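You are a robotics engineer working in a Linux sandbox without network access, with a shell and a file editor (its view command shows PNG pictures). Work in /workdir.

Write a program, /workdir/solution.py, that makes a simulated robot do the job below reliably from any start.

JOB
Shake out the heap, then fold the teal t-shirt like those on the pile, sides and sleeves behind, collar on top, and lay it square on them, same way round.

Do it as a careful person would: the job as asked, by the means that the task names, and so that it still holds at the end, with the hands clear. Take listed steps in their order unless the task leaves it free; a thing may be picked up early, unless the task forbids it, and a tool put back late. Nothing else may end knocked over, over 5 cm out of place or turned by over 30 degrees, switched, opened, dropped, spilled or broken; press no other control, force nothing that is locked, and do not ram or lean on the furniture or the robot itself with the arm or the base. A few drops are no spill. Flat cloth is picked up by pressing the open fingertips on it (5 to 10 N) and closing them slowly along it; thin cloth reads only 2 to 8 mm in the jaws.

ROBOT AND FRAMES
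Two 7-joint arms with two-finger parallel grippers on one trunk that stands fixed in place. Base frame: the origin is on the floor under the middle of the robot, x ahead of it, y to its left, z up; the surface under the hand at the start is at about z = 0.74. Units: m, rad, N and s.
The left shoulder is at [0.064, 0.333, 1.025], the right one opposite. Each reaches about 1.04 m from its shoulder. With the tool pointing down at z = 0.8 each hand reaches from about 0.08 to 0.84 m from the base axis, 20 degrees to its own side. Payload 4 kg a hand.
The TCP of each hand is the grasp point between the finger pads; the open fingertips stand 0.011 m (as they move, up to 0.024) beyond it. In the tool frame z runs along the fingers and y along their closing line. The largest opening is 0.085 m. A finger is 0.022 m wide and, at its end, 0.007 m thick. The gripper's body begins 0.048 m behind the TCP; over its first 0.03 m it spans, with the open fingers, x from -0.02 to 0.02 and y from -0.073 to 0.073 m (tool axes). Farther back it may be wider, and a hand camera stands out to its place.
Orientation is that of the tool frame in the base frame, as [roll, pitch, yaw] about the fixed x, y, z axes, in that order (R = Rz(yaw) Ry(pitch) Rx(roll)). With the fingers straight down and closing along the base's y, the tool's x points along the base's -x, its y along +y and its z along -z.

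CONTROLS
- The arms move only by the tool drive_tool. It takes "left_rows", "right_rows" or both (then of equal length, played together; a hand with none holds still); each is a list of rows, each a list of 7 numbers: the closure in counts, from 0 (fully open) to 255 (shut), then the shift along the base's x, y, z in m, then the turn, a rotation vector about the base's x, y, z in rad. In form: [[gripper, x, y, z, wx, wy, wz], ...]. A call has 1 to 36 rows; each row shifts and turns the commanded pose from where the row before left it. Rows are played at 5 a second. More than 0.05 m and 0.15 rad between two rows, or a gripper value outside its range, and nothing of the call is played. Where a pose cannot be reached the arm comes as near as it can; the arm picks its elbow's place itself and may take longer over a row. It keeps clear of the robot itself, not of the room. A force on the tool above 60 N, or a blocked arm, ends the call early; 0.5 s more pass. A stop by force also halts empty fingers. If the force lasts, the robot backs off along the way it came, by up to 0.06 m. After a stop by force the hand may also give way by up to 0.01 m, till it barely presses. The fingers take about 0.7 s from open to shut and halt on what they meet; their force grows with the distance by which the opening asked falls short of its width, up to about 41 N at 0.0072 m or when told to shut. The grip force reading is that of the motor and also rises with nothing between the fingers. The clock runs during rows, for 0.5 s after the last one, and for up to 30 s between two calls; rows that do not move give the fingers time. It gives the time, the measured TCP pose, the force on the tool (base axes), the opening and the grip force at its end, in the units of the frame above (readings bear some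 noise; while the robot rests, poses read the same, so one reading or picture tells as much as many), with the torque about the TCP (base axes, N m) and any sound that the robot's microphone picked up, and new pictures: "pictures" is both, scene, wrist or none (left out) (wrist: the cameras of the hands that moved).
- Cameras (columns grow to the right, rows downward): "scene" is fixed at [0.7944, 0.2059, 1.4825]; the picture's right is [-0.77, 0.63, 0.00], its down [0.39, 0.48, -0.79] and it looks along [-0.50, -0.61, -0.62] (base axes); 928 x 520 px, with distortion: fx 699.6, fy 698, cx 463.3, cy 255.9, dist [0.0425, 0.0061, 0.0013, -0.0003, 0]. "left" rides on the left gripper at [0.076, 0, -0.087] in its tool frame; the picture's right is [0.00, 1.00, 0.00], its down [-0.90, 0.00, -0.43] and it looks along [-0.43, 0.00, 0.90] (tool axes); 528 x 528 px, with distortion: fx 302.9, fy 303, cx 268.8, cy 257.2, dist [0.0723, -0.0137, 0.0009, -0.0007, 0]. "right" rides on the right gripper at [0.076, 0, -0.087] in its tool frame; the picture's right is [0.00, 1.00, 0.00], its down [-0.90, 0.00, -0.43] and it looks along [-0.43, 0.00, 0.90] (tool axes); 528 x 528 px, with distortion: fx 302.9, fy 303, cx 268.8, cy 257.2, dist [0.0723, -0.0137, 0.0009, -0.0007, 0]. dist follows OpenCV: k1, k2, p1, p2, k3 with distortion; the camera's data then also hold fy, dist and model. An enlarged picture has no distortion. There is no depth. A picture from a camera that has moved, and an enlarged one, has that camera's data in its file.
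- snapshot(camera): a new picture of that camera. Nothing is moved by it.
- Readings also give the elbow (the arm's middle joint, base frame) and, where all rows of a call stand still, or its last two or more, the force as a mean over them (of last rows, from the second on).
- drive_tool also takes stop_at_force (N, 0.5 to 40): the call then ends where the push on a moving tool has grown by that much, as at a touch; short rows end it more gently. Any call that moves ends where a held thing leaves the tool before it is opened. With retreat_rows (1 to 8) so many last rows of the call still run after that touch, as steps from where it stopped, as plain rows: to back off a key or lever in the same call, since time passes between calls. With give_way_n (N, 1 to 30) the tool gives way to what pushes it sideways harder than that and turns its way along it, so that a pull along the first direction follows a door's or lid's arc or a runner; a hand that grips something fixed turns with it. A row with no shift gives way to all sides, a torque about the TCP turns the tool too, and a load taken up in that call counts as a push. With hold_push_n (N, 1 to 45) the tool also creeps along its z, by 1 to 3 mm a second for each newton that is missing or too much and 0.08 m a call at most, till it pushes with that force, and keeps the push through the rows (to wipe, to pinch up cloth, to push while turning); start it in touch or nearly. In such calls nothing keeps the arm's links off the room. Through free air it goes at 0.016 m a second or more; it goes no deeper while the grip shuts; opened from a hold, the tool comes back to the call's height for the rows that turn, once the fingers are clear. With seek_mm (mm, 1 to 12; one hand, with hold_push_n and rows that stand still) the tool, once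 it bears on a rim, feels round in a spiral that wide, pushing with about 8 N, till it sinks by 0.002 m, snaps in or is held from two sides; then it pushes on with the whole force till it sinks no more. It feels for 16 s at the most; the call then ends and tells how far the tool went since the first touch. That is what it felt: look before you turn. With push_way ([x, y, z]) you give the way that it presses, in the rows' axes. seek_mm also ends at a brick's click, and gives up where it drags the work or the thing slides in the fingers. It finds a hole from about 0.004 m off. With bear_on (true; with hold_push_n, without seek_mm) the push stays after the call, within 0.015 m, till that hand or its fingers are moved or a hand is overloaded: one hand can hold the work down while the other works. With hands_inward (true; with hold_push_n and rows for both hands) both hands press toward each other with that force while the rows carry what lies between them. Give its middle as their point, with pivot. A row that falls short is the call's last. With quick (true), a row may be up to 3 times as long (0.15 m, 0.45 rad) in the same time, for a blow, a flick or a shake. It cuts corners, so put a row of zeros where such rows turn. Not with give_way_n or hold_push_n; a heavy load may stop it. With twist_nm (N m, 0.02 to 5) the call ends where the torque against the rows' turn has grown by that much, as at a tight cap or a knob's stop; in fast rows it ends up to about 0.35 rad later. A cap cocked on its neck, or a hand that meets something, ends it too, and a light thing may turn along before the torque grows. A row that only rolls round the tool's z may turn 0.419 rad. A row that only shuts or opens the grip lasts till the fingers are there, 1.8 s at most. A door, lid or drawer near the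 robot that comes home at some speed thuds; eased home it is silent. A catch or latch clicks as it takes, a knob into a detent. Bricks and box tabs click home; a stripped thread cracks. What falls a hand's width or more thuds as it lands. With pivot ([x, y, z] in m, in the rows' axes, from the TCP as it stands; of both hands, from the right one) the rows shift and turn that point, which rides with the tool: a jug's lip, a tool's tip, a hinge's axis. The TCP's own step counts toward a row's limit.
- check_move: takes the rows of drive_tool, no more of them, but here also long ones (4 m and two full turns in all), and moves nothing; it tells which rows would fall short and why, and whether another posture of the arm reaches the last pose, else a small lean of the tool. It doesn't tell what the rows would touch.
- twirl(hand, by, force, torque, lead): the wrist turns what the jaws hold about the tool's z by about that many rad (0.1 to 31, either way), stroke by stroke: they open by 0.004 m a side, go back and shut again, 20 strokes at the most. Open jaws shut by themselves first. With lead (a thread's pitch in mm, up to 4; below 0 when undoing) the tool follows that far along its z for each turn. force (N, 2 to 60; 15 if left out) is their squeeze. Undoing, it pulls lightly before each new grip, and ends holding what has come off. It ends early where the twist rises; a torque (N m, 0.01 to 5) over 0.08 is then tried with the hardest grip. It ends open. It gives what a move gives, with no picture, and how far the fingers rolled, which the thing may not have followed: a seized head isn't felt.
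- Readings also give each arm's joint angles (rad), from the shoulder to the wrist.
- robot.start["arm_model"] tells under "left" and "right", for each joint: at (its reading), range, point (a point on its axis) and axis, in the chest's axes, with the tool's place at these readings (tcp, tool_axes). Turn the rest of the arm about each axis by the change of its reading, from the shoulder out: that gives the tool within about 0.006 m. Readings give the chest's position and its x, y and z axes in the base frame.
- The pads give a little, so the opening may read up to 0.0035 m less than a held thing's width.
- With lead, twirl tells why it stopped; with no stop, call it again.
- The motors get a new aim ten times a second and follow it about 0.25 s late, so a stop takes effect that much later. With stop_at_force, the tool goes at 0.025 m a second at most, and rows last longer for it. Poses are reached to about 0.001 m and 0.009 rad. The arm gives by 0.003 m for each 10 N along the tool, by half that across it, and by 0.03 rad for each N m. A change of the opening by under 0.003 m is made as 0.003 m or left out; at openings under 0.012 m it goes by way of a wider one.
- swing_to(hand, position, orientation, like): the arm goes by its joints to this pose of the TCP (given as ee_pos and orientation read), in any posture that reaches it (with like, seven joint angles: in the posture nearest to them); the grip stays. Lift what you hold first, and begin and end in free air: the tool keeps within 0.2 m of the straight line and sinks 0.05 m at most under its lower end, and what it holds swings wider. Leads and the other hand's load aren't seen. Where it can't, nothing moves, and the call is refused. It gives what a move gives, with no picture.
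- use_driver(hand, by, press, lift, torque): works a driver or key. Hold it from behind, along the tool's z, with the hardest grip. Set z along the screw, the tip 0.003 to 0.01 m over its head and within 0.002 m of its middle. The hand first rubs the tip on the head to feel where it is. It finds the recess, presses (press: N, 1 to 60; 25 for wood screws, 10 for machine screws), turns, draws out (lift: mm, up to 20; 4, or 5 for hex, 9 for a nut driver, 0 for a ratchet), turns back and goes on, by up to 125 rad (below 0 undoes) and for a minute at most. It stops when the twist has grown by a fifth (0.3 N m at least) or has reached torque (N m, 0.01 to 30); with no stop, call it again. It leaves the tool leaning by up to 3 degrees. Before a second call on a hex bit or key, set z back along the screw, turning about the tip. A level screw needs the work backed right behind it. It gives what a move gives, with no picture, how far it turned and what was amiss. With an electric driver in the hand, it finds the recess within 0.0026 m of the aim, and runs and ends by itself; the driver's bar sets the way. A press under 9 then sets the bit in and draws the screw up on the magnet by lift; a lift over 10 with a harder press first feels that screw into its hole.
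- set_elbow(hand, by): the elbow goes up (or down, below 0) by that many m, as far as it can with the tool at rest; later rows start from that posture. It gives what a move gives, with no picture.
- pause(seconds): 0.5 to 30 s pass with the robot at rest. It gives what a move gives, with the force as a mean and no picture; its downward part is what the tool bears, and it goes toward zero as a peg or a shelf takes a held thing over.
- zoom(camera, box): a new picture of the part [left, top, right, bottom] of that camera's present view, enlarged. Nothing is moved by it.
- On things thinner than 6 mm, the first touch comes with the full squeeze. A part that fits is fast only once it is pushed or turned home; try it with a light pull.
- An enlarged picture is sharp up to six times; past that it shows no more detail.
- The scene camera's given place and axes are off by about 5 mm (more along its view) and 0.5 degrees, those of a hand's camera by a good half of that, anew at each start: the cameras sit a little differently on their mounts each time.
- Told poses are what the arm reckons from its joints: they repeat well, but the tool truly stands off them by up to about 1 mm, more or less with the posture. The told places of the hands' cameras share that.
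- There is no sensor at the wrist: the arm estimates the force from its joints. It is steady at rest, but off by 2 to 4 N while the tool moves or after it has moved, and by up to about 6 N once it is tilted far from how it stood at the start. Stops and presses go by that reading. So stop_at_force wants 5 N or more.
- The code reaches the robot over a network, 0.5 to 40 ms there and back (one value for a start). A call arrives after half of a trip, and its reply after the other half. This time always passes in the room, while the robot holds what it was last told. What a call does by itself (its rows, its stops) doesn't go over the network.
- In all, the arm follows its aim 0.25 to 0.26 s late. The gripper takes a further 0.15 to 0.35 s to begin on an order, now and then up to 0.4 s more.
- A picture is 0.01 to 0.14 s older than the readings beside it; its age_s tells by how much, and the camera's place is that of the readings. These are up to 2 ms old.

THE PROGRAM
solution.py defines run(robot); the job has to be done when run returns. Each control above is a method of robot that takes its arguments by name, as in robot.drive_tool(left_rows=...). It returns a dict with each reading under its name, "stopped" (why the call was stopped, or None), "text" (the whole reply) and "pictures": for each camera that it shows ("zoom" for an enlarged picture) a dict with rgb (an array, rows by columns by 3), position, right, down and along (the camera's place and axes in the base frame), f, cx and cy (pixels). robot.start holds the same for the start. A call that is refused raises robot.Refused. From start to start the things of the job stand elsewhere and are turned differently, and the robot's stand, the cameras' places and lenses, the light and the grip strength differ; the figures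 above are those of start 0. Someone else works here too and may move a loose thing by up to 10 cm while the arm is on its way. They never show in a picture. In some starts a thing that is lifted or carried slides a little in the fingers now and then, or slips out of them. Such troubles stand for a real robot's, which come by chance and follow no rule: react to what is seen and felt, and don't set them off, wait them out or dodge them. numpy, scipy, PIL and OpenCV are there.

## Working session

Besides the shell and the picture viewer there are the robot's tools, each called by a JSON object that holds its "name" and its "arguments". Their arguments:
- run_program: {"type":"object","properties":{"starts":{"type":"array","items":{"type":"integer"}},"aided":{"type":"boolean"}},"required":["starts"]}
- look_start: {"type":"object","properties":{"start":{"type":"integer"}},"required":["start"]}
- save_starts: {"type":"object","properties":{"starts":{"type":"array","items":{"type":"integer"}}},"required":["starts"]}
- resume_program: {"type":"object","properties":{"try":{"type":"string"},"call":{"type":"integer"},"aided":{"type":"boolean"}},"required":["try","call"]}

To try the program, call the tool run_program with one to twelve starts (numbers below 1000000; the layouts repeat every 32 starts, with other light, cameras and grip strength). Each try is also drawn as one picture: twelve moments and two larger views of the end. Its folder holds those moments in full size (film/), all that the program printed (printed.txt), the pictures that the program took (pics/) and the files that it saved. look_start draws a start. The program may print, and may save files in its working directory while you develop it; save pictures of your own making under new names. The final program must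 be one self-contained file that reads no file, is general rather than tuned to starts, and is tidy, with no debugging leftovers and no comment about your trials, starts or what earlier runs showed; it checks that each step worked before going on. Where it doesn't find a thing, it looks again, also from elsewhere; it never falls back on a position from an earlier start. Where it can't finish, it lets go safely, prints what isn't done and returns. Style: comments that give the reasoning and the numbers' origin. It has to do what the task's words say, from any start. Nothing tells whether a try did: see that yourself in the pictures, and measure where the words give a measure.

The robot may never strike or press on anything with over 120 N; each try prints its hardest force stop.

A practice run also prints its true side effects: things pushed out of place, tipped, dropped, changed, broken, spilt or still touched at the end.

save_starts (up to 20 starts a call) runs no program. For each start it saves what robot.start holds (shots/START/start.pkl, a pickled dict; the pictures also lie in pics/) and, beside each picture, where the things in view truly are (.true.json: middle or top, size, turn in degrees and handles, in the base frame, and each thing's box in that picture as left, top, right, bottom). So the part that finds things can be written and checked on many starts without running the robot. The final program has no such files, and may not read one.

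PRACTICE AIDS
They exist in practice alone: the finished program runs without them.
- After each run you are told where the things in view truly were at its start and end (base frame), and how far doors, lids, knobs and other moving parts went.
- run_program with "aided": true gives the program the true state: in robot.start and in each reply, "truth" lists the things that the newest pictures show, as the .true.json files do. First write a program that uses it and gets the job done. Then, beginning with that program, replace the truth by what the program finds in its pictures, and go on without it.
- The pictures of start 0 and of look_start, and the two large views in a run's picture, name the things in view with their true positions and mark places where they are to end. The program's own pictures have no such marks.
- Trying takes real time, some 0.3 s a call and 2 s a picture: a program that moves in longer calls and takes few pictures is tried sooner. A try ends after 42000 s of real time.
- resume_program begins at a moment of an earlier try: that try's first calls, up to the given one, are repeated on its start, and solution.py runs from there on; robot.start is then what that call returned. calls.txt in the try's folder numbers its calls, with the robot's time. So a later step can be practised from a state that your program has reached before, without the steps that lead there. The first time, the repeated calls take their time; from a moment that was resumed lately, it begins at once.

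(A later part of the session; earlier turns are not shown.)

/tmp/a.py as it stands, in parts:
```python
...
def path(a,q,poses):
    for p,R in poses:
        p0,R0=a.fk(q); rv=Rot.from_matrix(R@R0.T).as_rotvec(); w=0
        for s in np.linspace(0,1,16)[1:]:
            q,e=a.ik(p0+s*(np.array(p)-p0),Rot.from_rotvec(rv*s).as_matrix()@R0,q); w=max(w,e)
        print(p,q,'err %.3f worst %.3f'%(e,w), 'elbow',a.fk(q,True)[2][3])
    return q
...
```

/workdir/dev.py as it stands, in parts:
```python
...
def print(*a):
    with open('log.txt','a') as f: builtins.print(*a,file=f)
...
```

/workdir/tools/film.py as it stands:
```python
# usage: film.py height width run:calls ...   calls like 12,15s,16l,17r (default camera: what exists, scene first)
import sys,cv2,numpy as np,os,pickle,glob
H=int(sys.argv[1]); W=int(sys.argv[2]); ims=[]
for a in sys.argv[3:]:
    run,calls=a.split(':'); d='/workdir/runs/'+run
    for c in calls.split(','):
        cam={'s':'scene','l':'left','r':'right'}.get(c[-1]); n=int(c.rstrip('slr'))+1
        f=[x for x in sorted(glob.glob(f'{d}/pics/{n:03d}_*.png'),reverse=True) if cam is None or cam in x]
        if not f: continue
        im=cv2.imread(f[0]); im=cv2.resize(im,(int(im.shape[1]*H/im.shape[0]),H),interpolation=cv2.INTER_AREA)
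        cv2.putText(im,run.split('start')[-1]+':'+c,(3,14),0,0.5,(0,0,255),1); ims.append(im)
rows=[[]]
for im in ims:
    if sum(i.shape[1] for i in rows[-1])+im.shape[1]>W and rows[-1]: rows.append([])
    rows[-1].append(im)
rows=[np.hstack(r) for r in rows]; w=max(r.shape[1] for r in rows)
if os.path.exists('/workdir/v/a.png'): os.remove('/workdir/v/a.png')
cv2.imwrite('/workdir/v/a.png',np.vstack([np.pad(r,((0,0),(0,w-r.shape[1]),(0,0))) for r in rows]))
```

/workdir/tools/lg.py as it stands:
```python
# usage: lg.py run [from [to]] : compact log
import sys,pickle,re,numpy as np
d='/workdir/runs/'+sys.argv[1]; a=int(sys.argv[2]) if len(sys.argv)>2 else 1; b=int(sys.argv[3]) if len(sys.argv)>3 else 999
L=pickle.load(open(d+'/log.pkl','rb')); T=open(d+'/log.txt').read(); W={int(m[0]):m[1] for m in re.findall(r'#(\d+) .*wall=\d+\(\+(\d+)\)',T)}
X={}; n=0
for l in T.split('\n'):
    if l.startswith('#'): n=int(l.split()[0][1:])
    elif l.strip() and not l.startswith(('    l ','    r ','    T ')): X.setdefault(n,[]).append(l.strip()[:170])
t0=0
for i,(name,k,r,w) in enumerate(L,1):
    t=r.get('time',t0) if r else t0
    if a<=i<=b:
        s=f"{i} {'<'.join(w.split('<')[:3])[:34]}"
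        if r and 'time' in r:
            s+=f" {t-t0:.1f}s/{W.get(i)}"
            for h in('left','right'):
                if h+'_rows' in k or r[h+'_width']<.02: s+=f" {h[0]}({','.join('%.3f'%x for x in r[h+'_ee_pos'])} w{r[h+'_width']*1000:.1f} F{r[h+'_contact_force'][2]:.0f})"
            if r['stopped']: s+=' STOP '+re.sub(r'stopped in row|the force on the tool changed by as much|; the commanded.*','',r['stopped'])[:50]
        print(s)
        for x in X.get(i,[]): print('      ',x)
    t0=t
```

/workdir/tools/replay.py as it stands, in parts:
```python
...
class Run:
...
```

View /workdir/v/a.png

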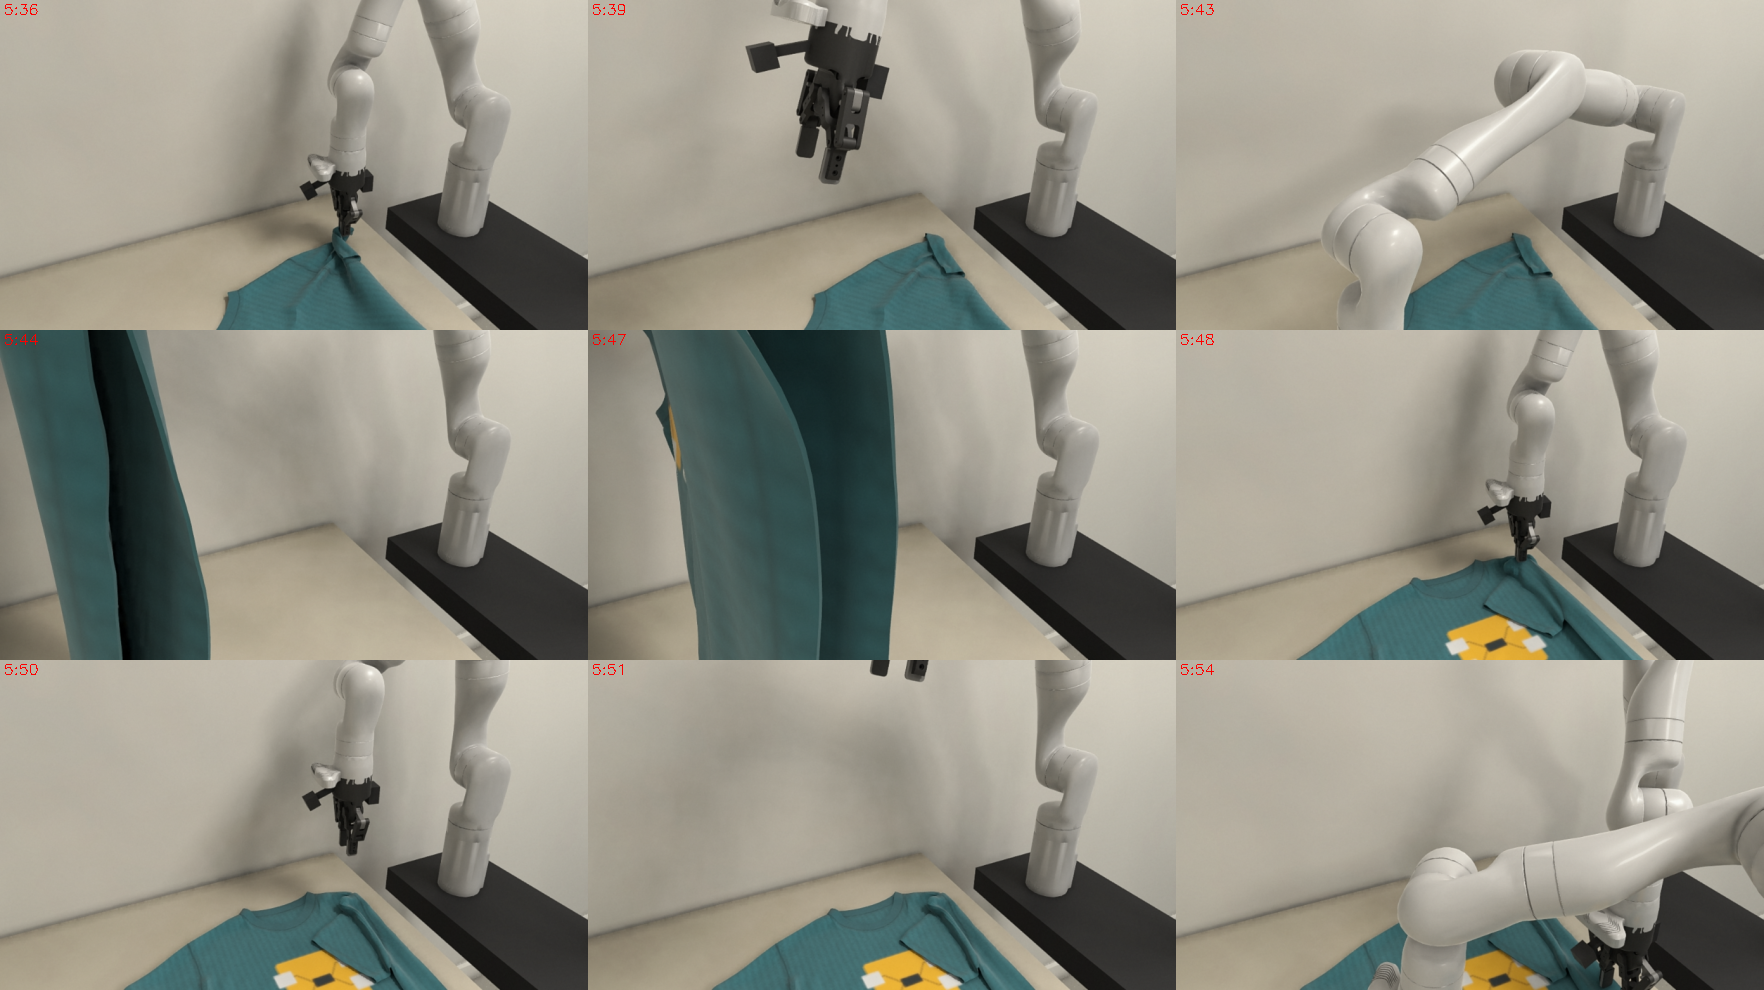

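```bash
cd /workdir; python tools/lg.py 011_start31 36 | cut -c1-200; ls runs/011_start31 runs/011_start31/film; python tools/film.py 330 1800 011_start31:49,52,55,56,57,58,60,61,62,66,70,72,73,75,76,79,82,83
```

```text
36 move<release<take_shoulder 1.7s/113 l(0.310,0.331,0.818 w7.6 F4) r(0.305,-0.274,0.902 w35.1 F0)
37 move<take_shoulder<shake_out 2.2s/109 l(0.310,0.331,0.818 w7.6 F3) r(0.618,-0.112,1.121 w84.8 F0)
38 photo<extreme<take_extreme
39 move<pinch<take_extreme 1.6s/83 l(0.310,0.331,0.818 w7.6 F2) r(0.621,-0.012,0.787 w50.0 F2)
40 press<pinch<take_extreme 2.3s/203 l(0.310,0.331,0.818 w7.6 F3) r(0.620,-0.013,0.763 w50.0 F6)
41 press<pinch<take_extreme 5.5s/520 l(0.310,0.331,0.818 w7.6 F3) r(0.621,-0.010,0.766 w4.9 F9)
42 move<spread<lay_flat 4.4s/503 l(0.760,0.198,1.454 w7.3 F-2) r(0.759,-0.280,1.449 w4.1 F0)
43 feel<spread<lay_flat 2.9s/269 l(0.759,0.254,1.455 w7.3 F-2) r(0.759,-0.290,1.448 w4.1 F0)
44 move<spread<lay_flat 0.7s/69 l(0.759,0.248,1.455 w7.3 F-2) r(0.758,-0.291,1.449 w4.1 F0)
45 move<shake<spread 1.8s/146 l(0.757,0.246,1.458 w6.7 F-1) r(0.757,-0.290,1.451 w4.1 F2)
46 move<carry<spread 5.0s/470 l(0.311,0.259,0.825 w6.7 F-0) r(0.309,-0.278,0.800 w4.1 F1)
47 grip<release<lay_flat 2.4s/160 l(0.311,0.258,0.824 w34.8 F-0) r(0.309,-0.278,0.800 w34.8 F0)
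48 move<release<lay_flat 1.1s/37 l(0.302,0.259,0.924 w34.8 F-1) r(0.304,-0.276,0.902 w34.8 F-0)
49 move<look 2.3s/9 l(0.494,0.311,1.272 w84.8 F-2) r(0.524,-0.093,1.271 w84.8 F0)
50 photo<take_photos<look
51 photo<take_photos<look
       shirt at [ 3.96000e-01 -2.10000e-02 -1.07049e+02], outline 0.39, body 0.81, print []
52 move<pinch<turn_over 2.5s/16 l(0.691,0.237,0.779 w50.0 F0) r(0.545,-0.253,0.778 w50.0 F-0)
53 press<pinch<turn_over 1.7s/61 l(0.691,0.238,0.763 w50.5 F7) r(0.545,-0.252,0.764 w50.5 F6)
54 press<pinch<turn_over 5.5s/214 l(0.692,0.236,0.766 w5.1 F9) r(0.546,-0.250,0.767 w2.4 F9)
55 move<spread<lay_flat 3.2s/94 l(0.758,0.238,1.449 w4.9 F-1) r(0.758,-0.279,1.451 w2.4 F-0)
56 feel<spread<lay_flat 2.9s/70 l(0.758,0.297,1.449 w5.1 F-0) r(0.758,-0.293,1.450 w2.4 F0)
57 move<spread<lay_flat 0.8s/19 l(0.759,0.290,1.450 w4.9 F-1) r(0.758,-0.293,1.450 w2.4 F0)
58 move<shake<spread 1.7s/41 l(0.757,0.289,1.452 w4.9 F-2) r(0.756,-0.294,1.454 w2.4 F2)
59 move<carry<spread 4.9s/170 l(0.307,0.304,0.824 w4.9 F-0) r(0.307,-0.274,0.798 w2.4 F-0)
60 grip<release<lay_flat 1.3s/50 l(0.307,0.305,0.824 w34.8 F-0) r(0.307,-0.274,0.799 w35.1 F1)
61 move<release<lay_flat 1.1s/29 l(0.305,0.304,0.925 w34.8 F-2) r(0.305,-0.275,0.902 w35.1 F-1)
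62 move<look 2.3s/16 l(0.495,0.311,1.273 w85.3 F-1) r(0.524,-0.093,1.272 w85.3 F2)
63 photo<take_photos<look
64 photo<take_photos<look
       shirt at [ 4.6400e-01 -6.0000e-02 -9.1307e+01], outline 0.42, body 0.94, print []
65 move<pinch<turn_over 2.4s/17 l(0.676,0.199,0.778 w50.5 F0) r(0.672,-0.242,0.778 w50.5 F1)
66 press<pinch<turn_over 1.7s/90 l(0.676,0.200,0.763 w50.8 F9) r(0.671,-0.242,0.763 w50.5 F4)
67 press<pinch<turn_over 1.2s/53 l(0.676,0.200,0.763 w50.8 F9) r(0.671,-0.241,0.762 w50.8 F8)
68 press<pinch<turn_over 5.5s/211 l(0.677,0.198,0.766 w6.7 F9) r(0.673,-0.239,0.766 w4.3 F8)
69 move<spread<lay_flat 2.7s/80 l(0.758,0.168,1.446 w3.5 F-2) r(0.758,-0.278,1.450 w4.3 F1)
70 feel<spread<lay_flat 2.4s/55 l(0.756,0.193,1.448 w3.5 F-1) r(0.757,-0.277,1.449 w4.3 F1) STOP  2 (left hand):  as was asked
71 move<spread<lay_flat 0.7s/19 l(0.758,0.187,1.449 w3.5 F-2) r(0.758,-0.278,1.450 w4.3 F0)
72 move<shake<spread 1.7s/48 l(0.755,0.185,1.449 w3.5 F-1) r(0.756,-0.278,1.451 w4.3 F1)
73 move<carry<spread 4.9s/209 l(0.309,0.183,0.826 w3.5 F-1) r(0.308,-0.276,0.801 w4.3 F0)
74 grip<release<lay_flat 1.8s/65 l(0.310,0.183,0.826 w34.3 F-2) r(0.308,-0.276,0.801 w35.6 F-1)
75 move<release<lay_flat 1.1s/27 l(0.302,0.185,0.925 w34.8 F-2) r(0.303,-0.277,0.902 w35.6 F-0)
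76 move<look 3.0s/19 l(0.495,0.310,1.271 w85.3 F-1) r(0.524,-0.093,1.270 w84.8 F0)
77 photo<take_photos<look
78 photo<take_photos<look
       shirt at [  0.477  -0.092 -83.239], outline 0.38, body 0.94, print [[ 0.503 -0.114]]
79 move<pinch<fold_across 3.7s/32 l(0.676,0.021,0.778 w50.0 F-2) r(0.301,-0.025,0.778 w50.0 F1)
80 press<pinch<fold_across 1.7s/58 l(0.677,0.019,0.763 w50.5 F8) r(0.302,-0.024,0.766 w50.0 F4)
81 press<pinch<fold_across 1.1s/46 l(0.677,0.019,0.763 w50.8 F9) r(0.302,-0.024,0.765 w50.5 F8)
82 press<pinch<fold_across 5.6s/319 l(0.678,0.018,0.766 w5.7 F9) r(0.303,-0.023,0.768 w6.7 F9)
83 move<carry<fold_across 4.5s/321 l(0.819,0.059,1.171 w3.5 F-1) r(0.640,-0.278,1.183 w5.9 F0)
       Traceback (most recent call last):
       File "solution.py", line 12, in run
       try: fold.run(logbot.Logged(robot,8400))
       ~~~~~~~~^^^^^^^^^^^^^^^^^^^^^^^^^^^
       File "/workdir/fold.py", line 830, in run
       Job(robot).run()
       ~~~~~~~~~~~~~~^^
       File "/workdir/fold.py", line 814, in run
       finished = self.step()
       File "/workdir/fold.py", line 790, in step
       self.fold_across(view, pose)
       ~~~~~~~~~~~~~~~~^^^^^^^^^^^^
       File "/workdir/fold.py", line 739, in fold_across
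       arms.call('pause', seconds=0.5)
       ~~~~~~~~~^^^^^^^^^^^^^^^^^^^^^^
       File "/workdir/fold.py", line 291, in call
       reply = getattr(self.robot, name)(**arguments)
       File "/workdir/logbot.py", line 11, in call
       if time.time()-s.t0>s.limit: raise Abort('wall time')
       ^^^^^^^^^^^^^^^^^^^^^^^^
       logbot.Abort: wall time
runs/011_start31:
calls.txt
film
film.png
fold_used.txt
log.pkl
log.txt
pics
printed.txt
solution.py

runs/011_start31/film:
00_0s.png
01_29s.png
02_53s.png
03_78s.png
04_102s.png
05_120s.png
06_141s.png
07_148s.png
08_159s.png
09_171s.png
10_180s.png
11_191s.png
```

View /workdir/v/a.png

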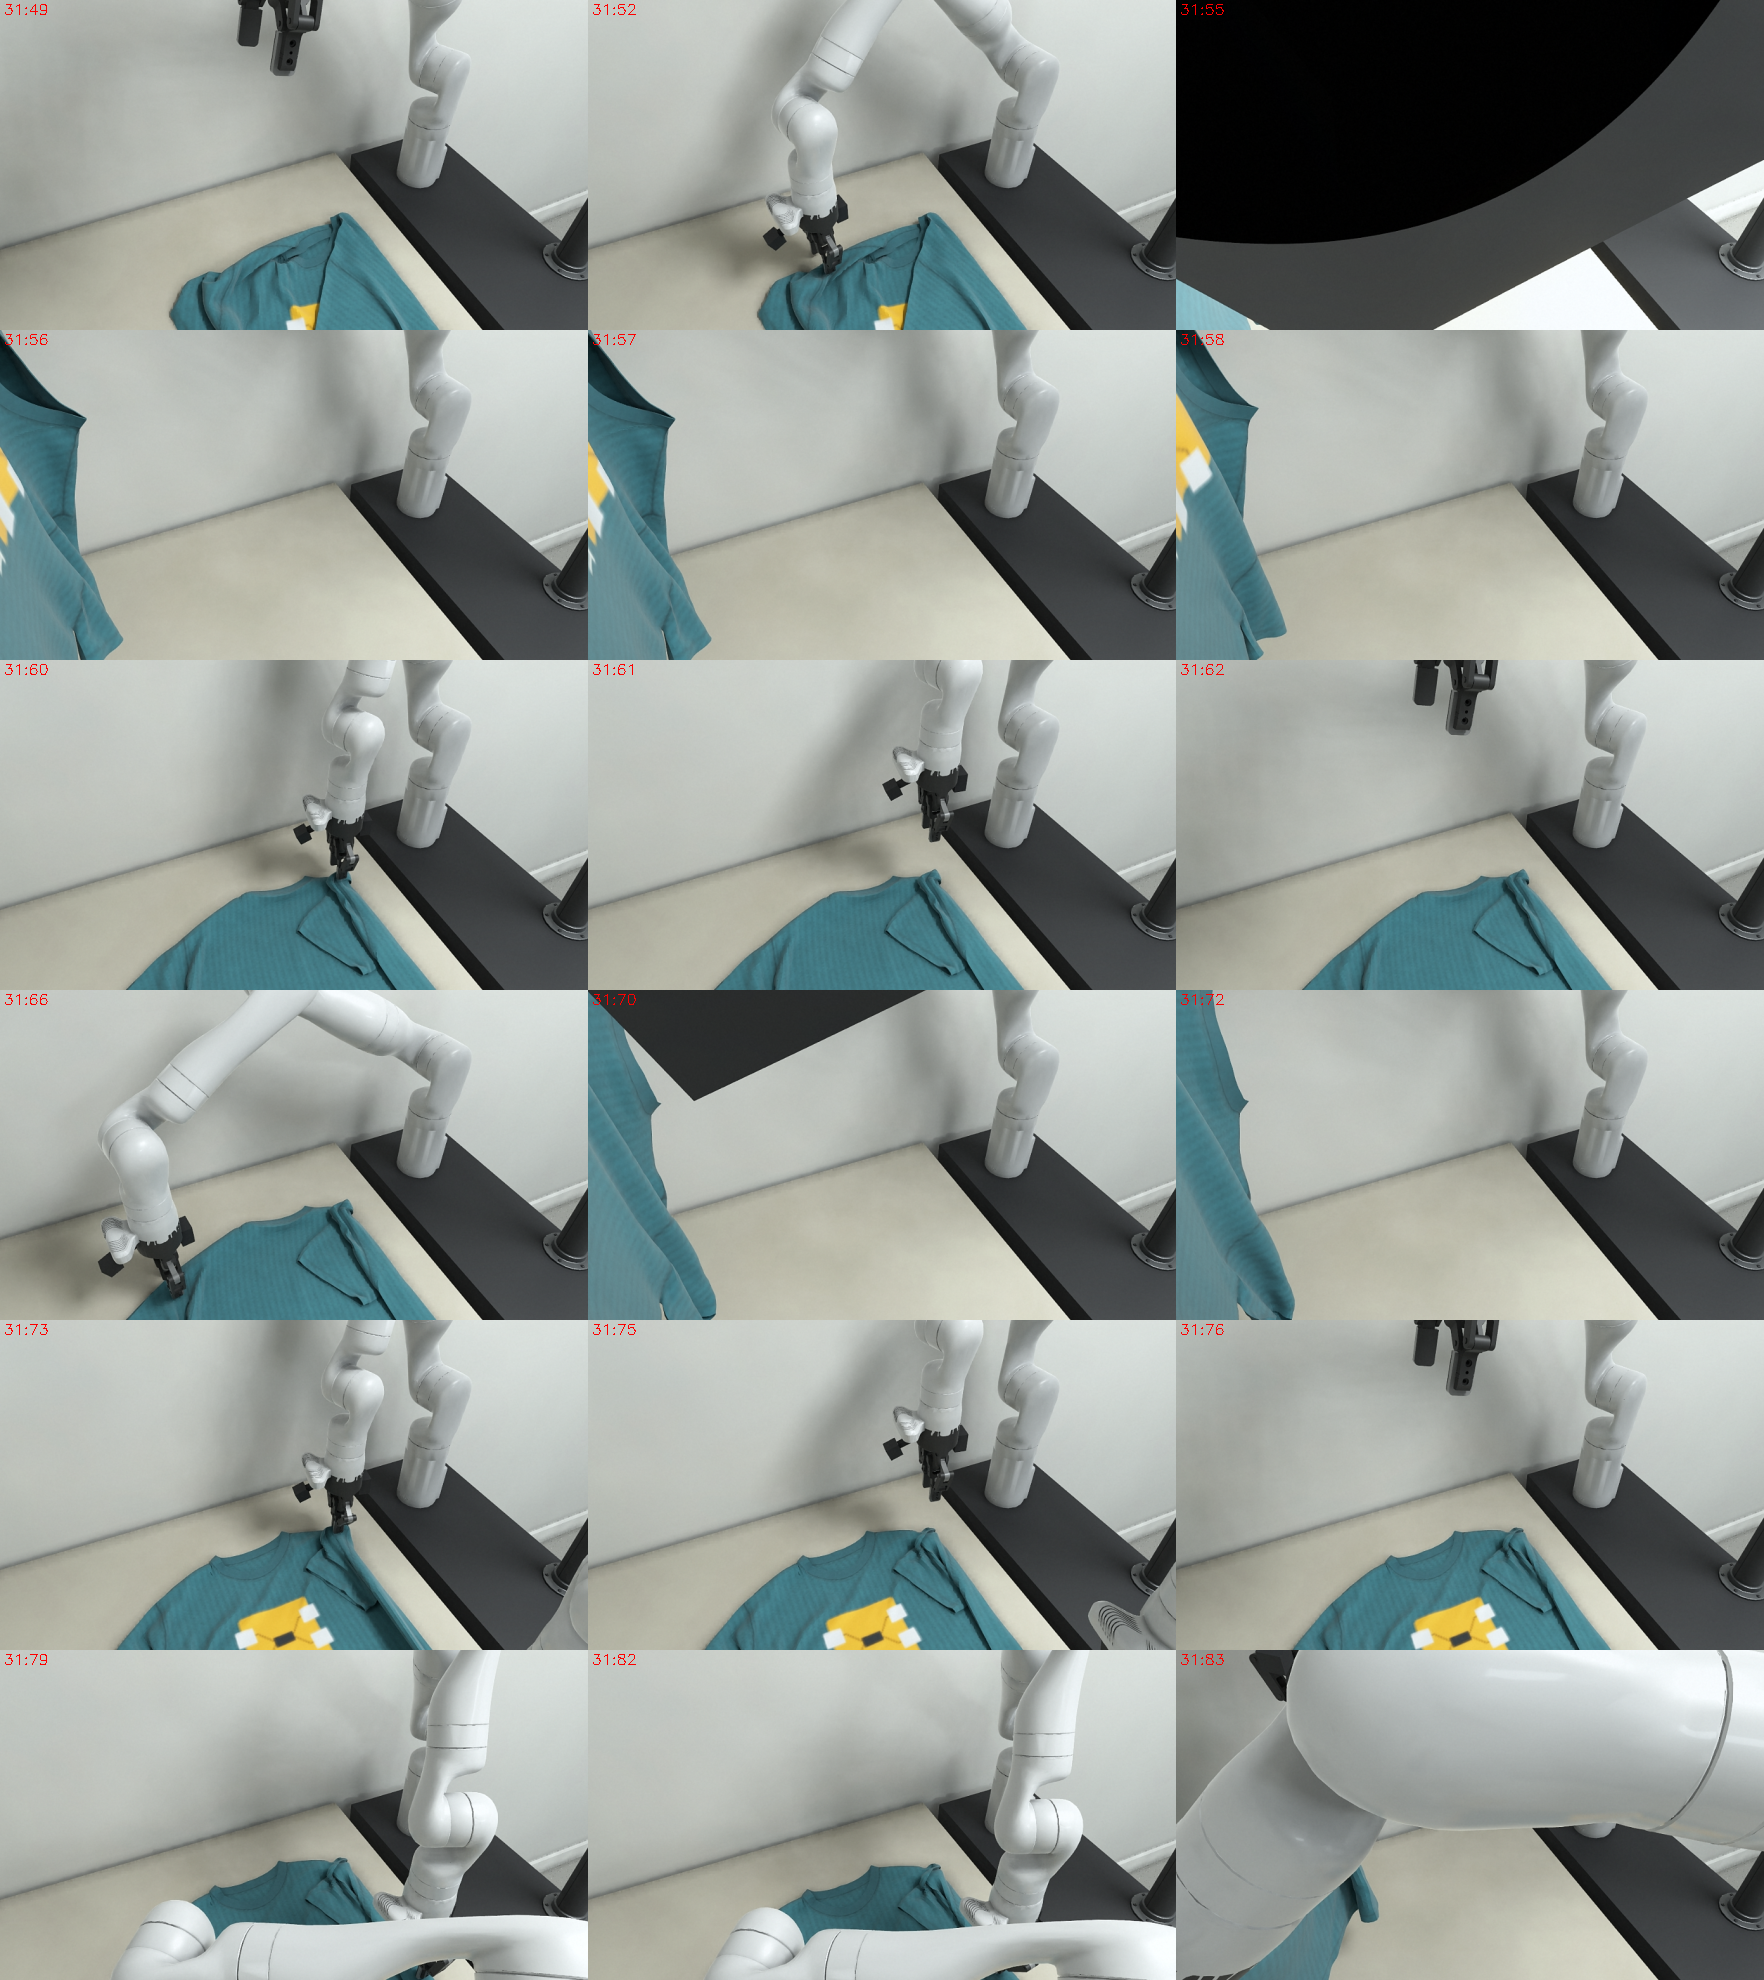

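View /workdir/runs/011_start31/film.png

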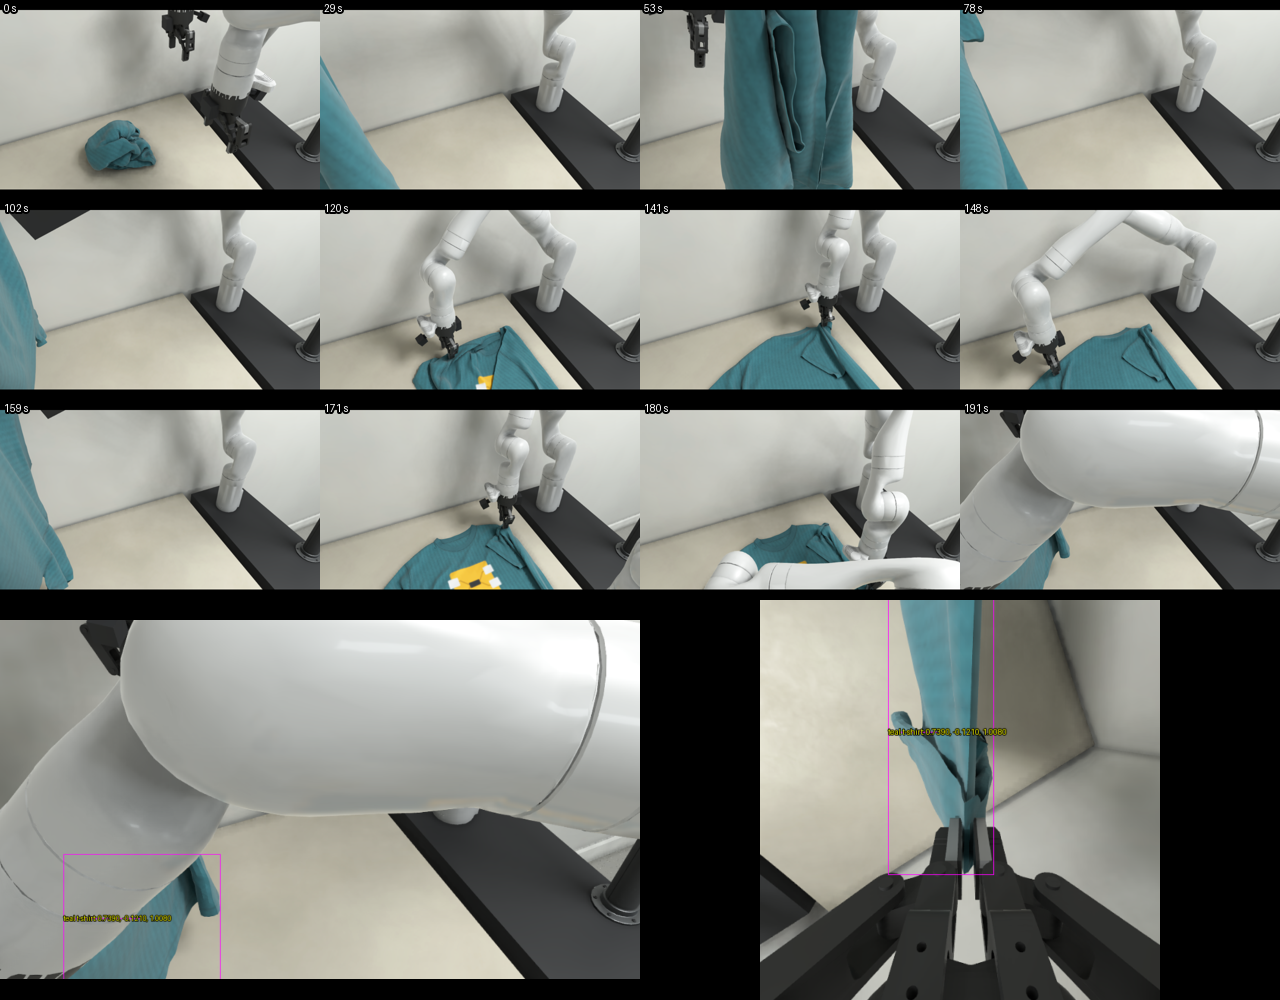

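```bash
cd /workdir/tools; python tops.py looks 1.2 3 011_start5:50-60 011_start16:45-70 011_start31:45-80
```

```text
(no output)
```

View /workdir/v/a.png

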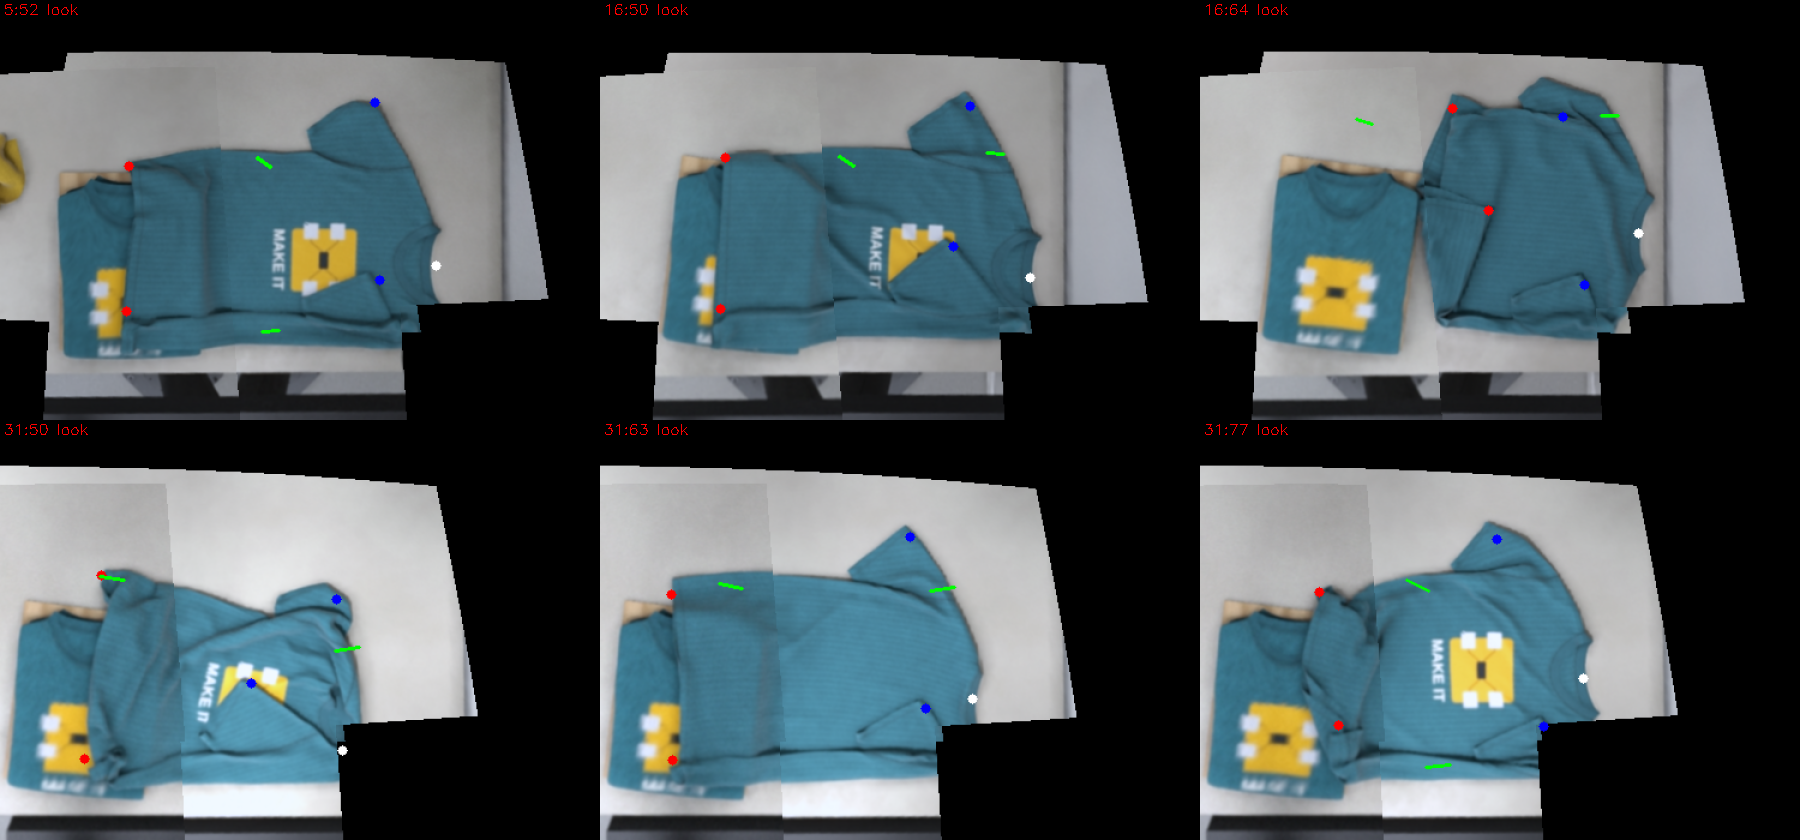

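```bash
cd /workdir/tools; cat replay.py; cat > /tmp/q.py <<'E'
import sys; sys.path.insert(0,'/workdir/tools')
from replay import *
for name,ns in (('011_start5',[44,45,47,48,49,50,52]),('011_start16',range(41,51)),('011_start31',[55,56,58,59,60,61,63,69,72,73,74,77,82,83])):
    R=Run(name)
    for n in ns:
        x=R.L[n-1]; r=x[2]
        T=[t for t in r.get('truth',[]) if t['name']=='teal t-shirt']
        if T and 'own_corners' in T[0]:
            T=T[0]; print(name[9:],n,x[3][:18],np.round(r.get('left_ee_pos',[0]),2),np.round(r.get('right_ee_pos',[0]),2),np.round(T['own_corners'],2).tolist(),np.round(T['neck'],2))
print(T)
E
python /tmp/q.py
```

```text
import sys,pickle,json,glob,cv2,numpy as np,os
sys.path.insert(0,'/workdir')
import fold
def picture(d,n,cam):
    f=f'{d}/pics/{n+1:03d}_{cam}'; j=json.load(open(f+'.json')); j['rgb']=cv2.imread(f+'.png')[...,::-1].copy()
    for k in('position','right','down','along'): j[k]=np.array(j[k])
    if 'f' not in j: j['f']=j['fx']
    return j
class Run:
    def __init__(s,name):
        s.d='/workdir/runs/'+name; s.L=pickle.load(open(s.d+'/log.pkl','rb')); s.n=int(name.split('start')[-1].split('_')[0]); s.name=name
        s.st=pickle.load(open(f'/workdir/shots/{s.n%32}/start.pkl','rb'))
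    def arms(s,n):
        class R: start=s.st
        A=fold.Arms(R)
        for x in s.L[:n]:
            if x[2]: A.state.update(x[2])
        return A
    def photo(s,n):
        cam=s.L[n-1][1]['camera']; return s.arms(n).photo(cam,picture(s.d,n,cam))
    def truth(s,n):
        for x in s.L[:n][::-1]:
            for t in (x[2] or {}).get('truth',[]):
                if t['name']=='teal t-shirt': return t
    def looks(s): return [i for i,x in enumerate(s.L[:-1],1) if 'take_photos' in x[3] and x[1].get('camera')=='left']
def px(p): return (int((fold.ORIGIN[1]+599*fold.CELL-p[1])/fold.CELL),int((fold.ORIGIN[0]+399*fold.CELL-p[0])/fold.CELL))
def image(view):
    im=np.clip(view.rgb,0,255).astype(np.uint8)[...,::-1]*view.known[...,None]; return np.ascontiguousarray(im[::-1,::-1])
def sheet(ims,per):
    ims=ims+[0*ims[0]]*(-len(ims)%per)
    if os.path.exists('/workdir/v/a.png'): os.remove('/workdir/v/a.png')
    cv2.imwrite('/workdir/v/a.png',np.vstack([np.hstack(ims[i:i+per]) for i in range(0,len(ims),per)]))
5 44 move<spread<lay_fl [0.76 0.17 1.45] [ 0.76 -0.38  1.45] [[0.81, 0.18, 1.02], [0.8, 0.18, 1.44], [0.81, -0.36, 1.34], [0.76, -0.32, 0.88]] [ 0.79 -0.44  1.23]
5 45 feel<spread<lay_fl [0.76 0.21 1.45] [ 0.76 -0.38  1.45] [[0.78, 0.2, 1.02], [0.8, 0.21, 1.43], [0.8, -0.34, 1.35], [0.75, -0.28, 0.88]] [ 0.79 -0.43  1.23]
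5 47 move<shake<spread< [0.76 0.2  1.46] [ 0.76 -0.38  1.45] [[0.78, 0.21, 1.02], [0.8, 0.21, 1.43], [0.8, -0.34, 1.35], [0.78, -0.28, 0.88]] [ 0.78 -0.44  1.23]
5 48 move<carry<spread< [0.34 0.2  0.83] [ 0.34 -0.38  0.8 ] [[0.68, 0.2, 0.74], [0.37, 0.21, 0.8], [0.44, -0.34, 0.75], [0.81, -0.31, 0.74]] [ 0.48 -0.45  0.74]
5 49 grip<release<lay_f [0.34 0.2  0.83] [ 0.34 -0.38  0.8 ] [[0.68, 0.2, 0.74], [0.37, 0.21, 0.79], [0.44, -0.32, 0.75], [0.81, -0.31, 0.74]] [ 0.47 -0.44  0.74]
5 50 move<release<lay_f [0.33 0.2  0.92] [ 0.34 -0.38  0.9 ] [[0.68, 0.2, 0.74], [0.37, 0.21, 0.79], [0.44, -0.32, 0.75], [0.81, -0.31, 0.74]] [ 0.47 -0.44  0.74]
5 52 photo<take_photos< [0] [0] [[0.68, 0.2, 0.74], [0.37, 0.21, 0.79], [0.44, -0.32, 0.75], [0.81, -0.31, 0.74]] [ 0.47 -0.44  0.74]
16 41 press<pinch<take_e [0.36 0.26 0.82] [ 0.77 -0.14  0.77] [[0.65, 0.02, 0.77], [0.37, 0.27, 0.79], [0.79, 0.06, 0.74], [0.36, -0.38, 0.74]] [ 0.7  -0.27  0.74]
16 42 move<spread<lay_fl [0.76 0.21 1.45] [ 0.76 -0.38  1.45] [[0.77, 0.18, 1.01], [0.8, 0.21, 1.45], [0.81, -0.29, 1.28], [0.78, -0.33, 0.93]] [ 0.8  -0.42  1.29]
16 43 feel<spread<lay_fl [0.76 0.24 1.45] [ 0.76 -0.38  1.45] [[0.78, 0.19, 1.02], [0.8, 0.25, 1.45], [0.82, -0.26, 1.31], [0.78, -0.3, 0.93]] [ 0.8  -0.41  1.29]
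16 44 move<spread<lay_fl [0.76 0.24 1.45] [ 0.76 -0.38  1.45] [[0.78, 0.18, 1.02], [0.8, 0.24, 1.45], [0.82, -0.26, 1.3], [0.78, -0.31, 0.93]] [ 0.8  -0.42  1.29]
16 45 move<shake<spread< [0.76 0.24 1.46] [ 0.76 -0.38  1.45] [[0.8, 0.21, 1.03], [0.8, 0.24, 1.45], [0.81, -0.26, 1.31], [0.78, -0.3, 0.92]] [ 0.78 -0.41  1.3 ]
16 46 move<carry<spread< [0.36 0.24 0.82] [ 0.36 -0.38  0.8 ] [[0.7, 0.21, 0.74], [0.38, 0.25, 0.79], [0.5, -0.26, 0.74], [0.8, -0.3, 0.74]] [ 0.44 -0.42  0.74]
16 47 grip<release<lay_f [0.36 0.24 0.82] [ 0.35 -0.38  0.8 ] [[0.7, 0.21, 0.74], [0.38, 0.22, 0.79], [0.51, -0.26, 0.74], [0.8, -0.3, 0.74]] [ 0.44 -0.42  0.74]
16 48 move<release<lay_f [0.35 0.24 0.92] [ 0.35 -0.38  0.9 ] [[0.7, 0.21, 0.74], [0.38, 0.22, 0.79], [0.51, -0.26, 0.74], [0.8, -0.3, 0.74]] [ 0.44 -0.42  0.74]
16 49 move<look [0.49 0.19 1.27] [ 0.53 -0.19  1.27] [[0.7, 0.21, 0.74], [0.38, 0.22, 0.79], [0.51, -0.26, 0.74], [0.8, -0.3, 0.74]] [ 0.44 -0.42  0.74]
16 50 photo<take_photos< [0] [0] [[0.7, 0.21, 0.74], [0.38, 0.22, 0.79], [0.51, -0.26, 0.74], [0.8, -0.3, 0.74]] [ 0.44 -0.42  0.74]
31 55 move<spread<lay_fl [0.76 0.24 1.45] [ 0.76 -0.28  1.45] [[0.78, 0.24, 1.44], [0.75, 0.26, 1.01], [0.76, -0.21, 0.9], [0.82, -0.28, 1.33]] [ 0.73 -0.26  1.23]
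31 56 feel<spread<lay_fl [0.76 0.3  1.45] [ 0.76 -0.29  1.45] [[0.78, 0.3, 1.44], [0.77, 0.29, 1.0], [0.75, -0.16, 0.91], [0.81, -0.23, 1.34]] [ 0.74 -0.27  1.23]
31 58 move<shake<spread< [0.76 0.29 1.45] [ 0.76 -0.29  1.45] [[0.78, 0.29, 1.44], [0.77, 0.3, 1.0], [0.77, -0.2, 0.9], [0.8, -0.24, 1.34]] [ 0.73 -0.3   1.24]
31 59 move<carry<spread< [0.31 0.3  0.82] [ 0.31 -0.27  0.8 ] [[0.31, 0.31, 0.8], [0.66, 0.32, 0.74], [0.78, -0.17, 0.74], [0.42, -0.21, 0.75]] [ 0.44 -0.31  0.75]
31 60 grip<release<lay_f [0.31 0.3  0.82] [ 0.31 -0.27  0.8 ] [[0.3, 0.32, 0.8], [0.66, 0.32, 0.74], [0.78, -0.17, 0.74], [0.42, -0.21, 0.75]] [ 0.44 -0.3   0.75]
31 61 move<release<lay_f [0.3  0.3  0.93] [ 0.31 -0.28  0.9 ] [[0.31, 0.32, 0.79], [0.66, 0.32, 0.74], [0.78, -0.17, 0.74], [0.42, -0.21, 0.75]] [ 0.44 -0.3   0.75]
31 63 photo<take_photos< [0] [0] [[0.31, 0.32, 0.79], [0.66, 0.32, 0.74], [0.78, -0.17, 0.74], [0.42, -0.21, 0.75]] [ 0.44 -0.3   0.75]
31 69 move<spread<lay_fl [0.76 0.17 1.45] [ 0.76 -0.28  1.45] [[0.73, 0.19, 1.0], [0.82, 0.19, 1.34], [0.84, -0.25, 1.39], [0.72, -0.17, 0.88]] [ 0.74 -0.32  1.2 ]
31 72 move<shake<spread< [0.76 0.19 1.45] [ 0.76 -0.28  1.45] [[0.74, 0.23, 1.0], [0.81, 0.21, 1.34], [0.84, -0.25, 1.39], [0.75, -0.15, 0.88]] [ 0.73 -0.29  1.2 ]
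31 73 move<carry<spread< [0.31 0.18 0.83] [ 0.31 -0.28  0.8 ] [[0.66, 0.22, 0.75], [0.38, 0.18, 0.81], [0.38, -0.24, 0.74], [0.77, -0.15, 0.74]] [ 0.48 -0.32  0.74]
31 74 grip<release<lay_f [0.31 0.18 0.83] [ 0.31 -0.28  0.8 ] [[0.66, 0.22, 0.75], [0.38, 0.19, 0.81], [0.38, -0.24, 0.75], [0.77, -0.15, 0.74]] [ 0.48 -0.33  0.74]
31 77 photo<take_photos< [0] [0] [[0.66, 0.22, 0.74], [0.39, 0.18, 0.81], [0.38, -0.24, 0.75], [0.77, -0.15, 0.74]] [ 0.48 -0.33  0.74]
31 82 press<pinch<fold_a [0.68 0.02 0.77] [ 0.3  -0.02  0.77] [[0.66, 0.23, 0.74], [0.39, 0.17, 0.8], [0.38, -0.22, 0.75], [0.77, -0.14, 0.74]] [ 0.48 -0.31  0.74]
31 83 move<carry<fold_ac [0.82 0.06 1.17] [ 0.64 -0.28  1.18] [[0.82, 0.08, 0.86], [0.64, -0.21, 0.85], [0.68, -0.24, 0.94], [0.86, 0.07, 0.92]] [ 0.72 -0.16  0.84]
{'name': 'teal t-shirt', 'centre': [0.739, -0.121, 1.008], 'corners': [[0.609, -0.235, 0.846], [0.714, -0.304, 0.921], [0.908, 0.045, 0.928], [0.818, 0.106, 0.874]], 'top_z': 1.177, 'own_corners': [[0.823, 0.075, 0.863], [0.636, -0.206, 0.851], [0.684, -0.236, 0.945], [0.855, 0.067, 0.917]], 'lies_open': 0.11, 'neck': [0.722, -0.155, 0.841]}
```

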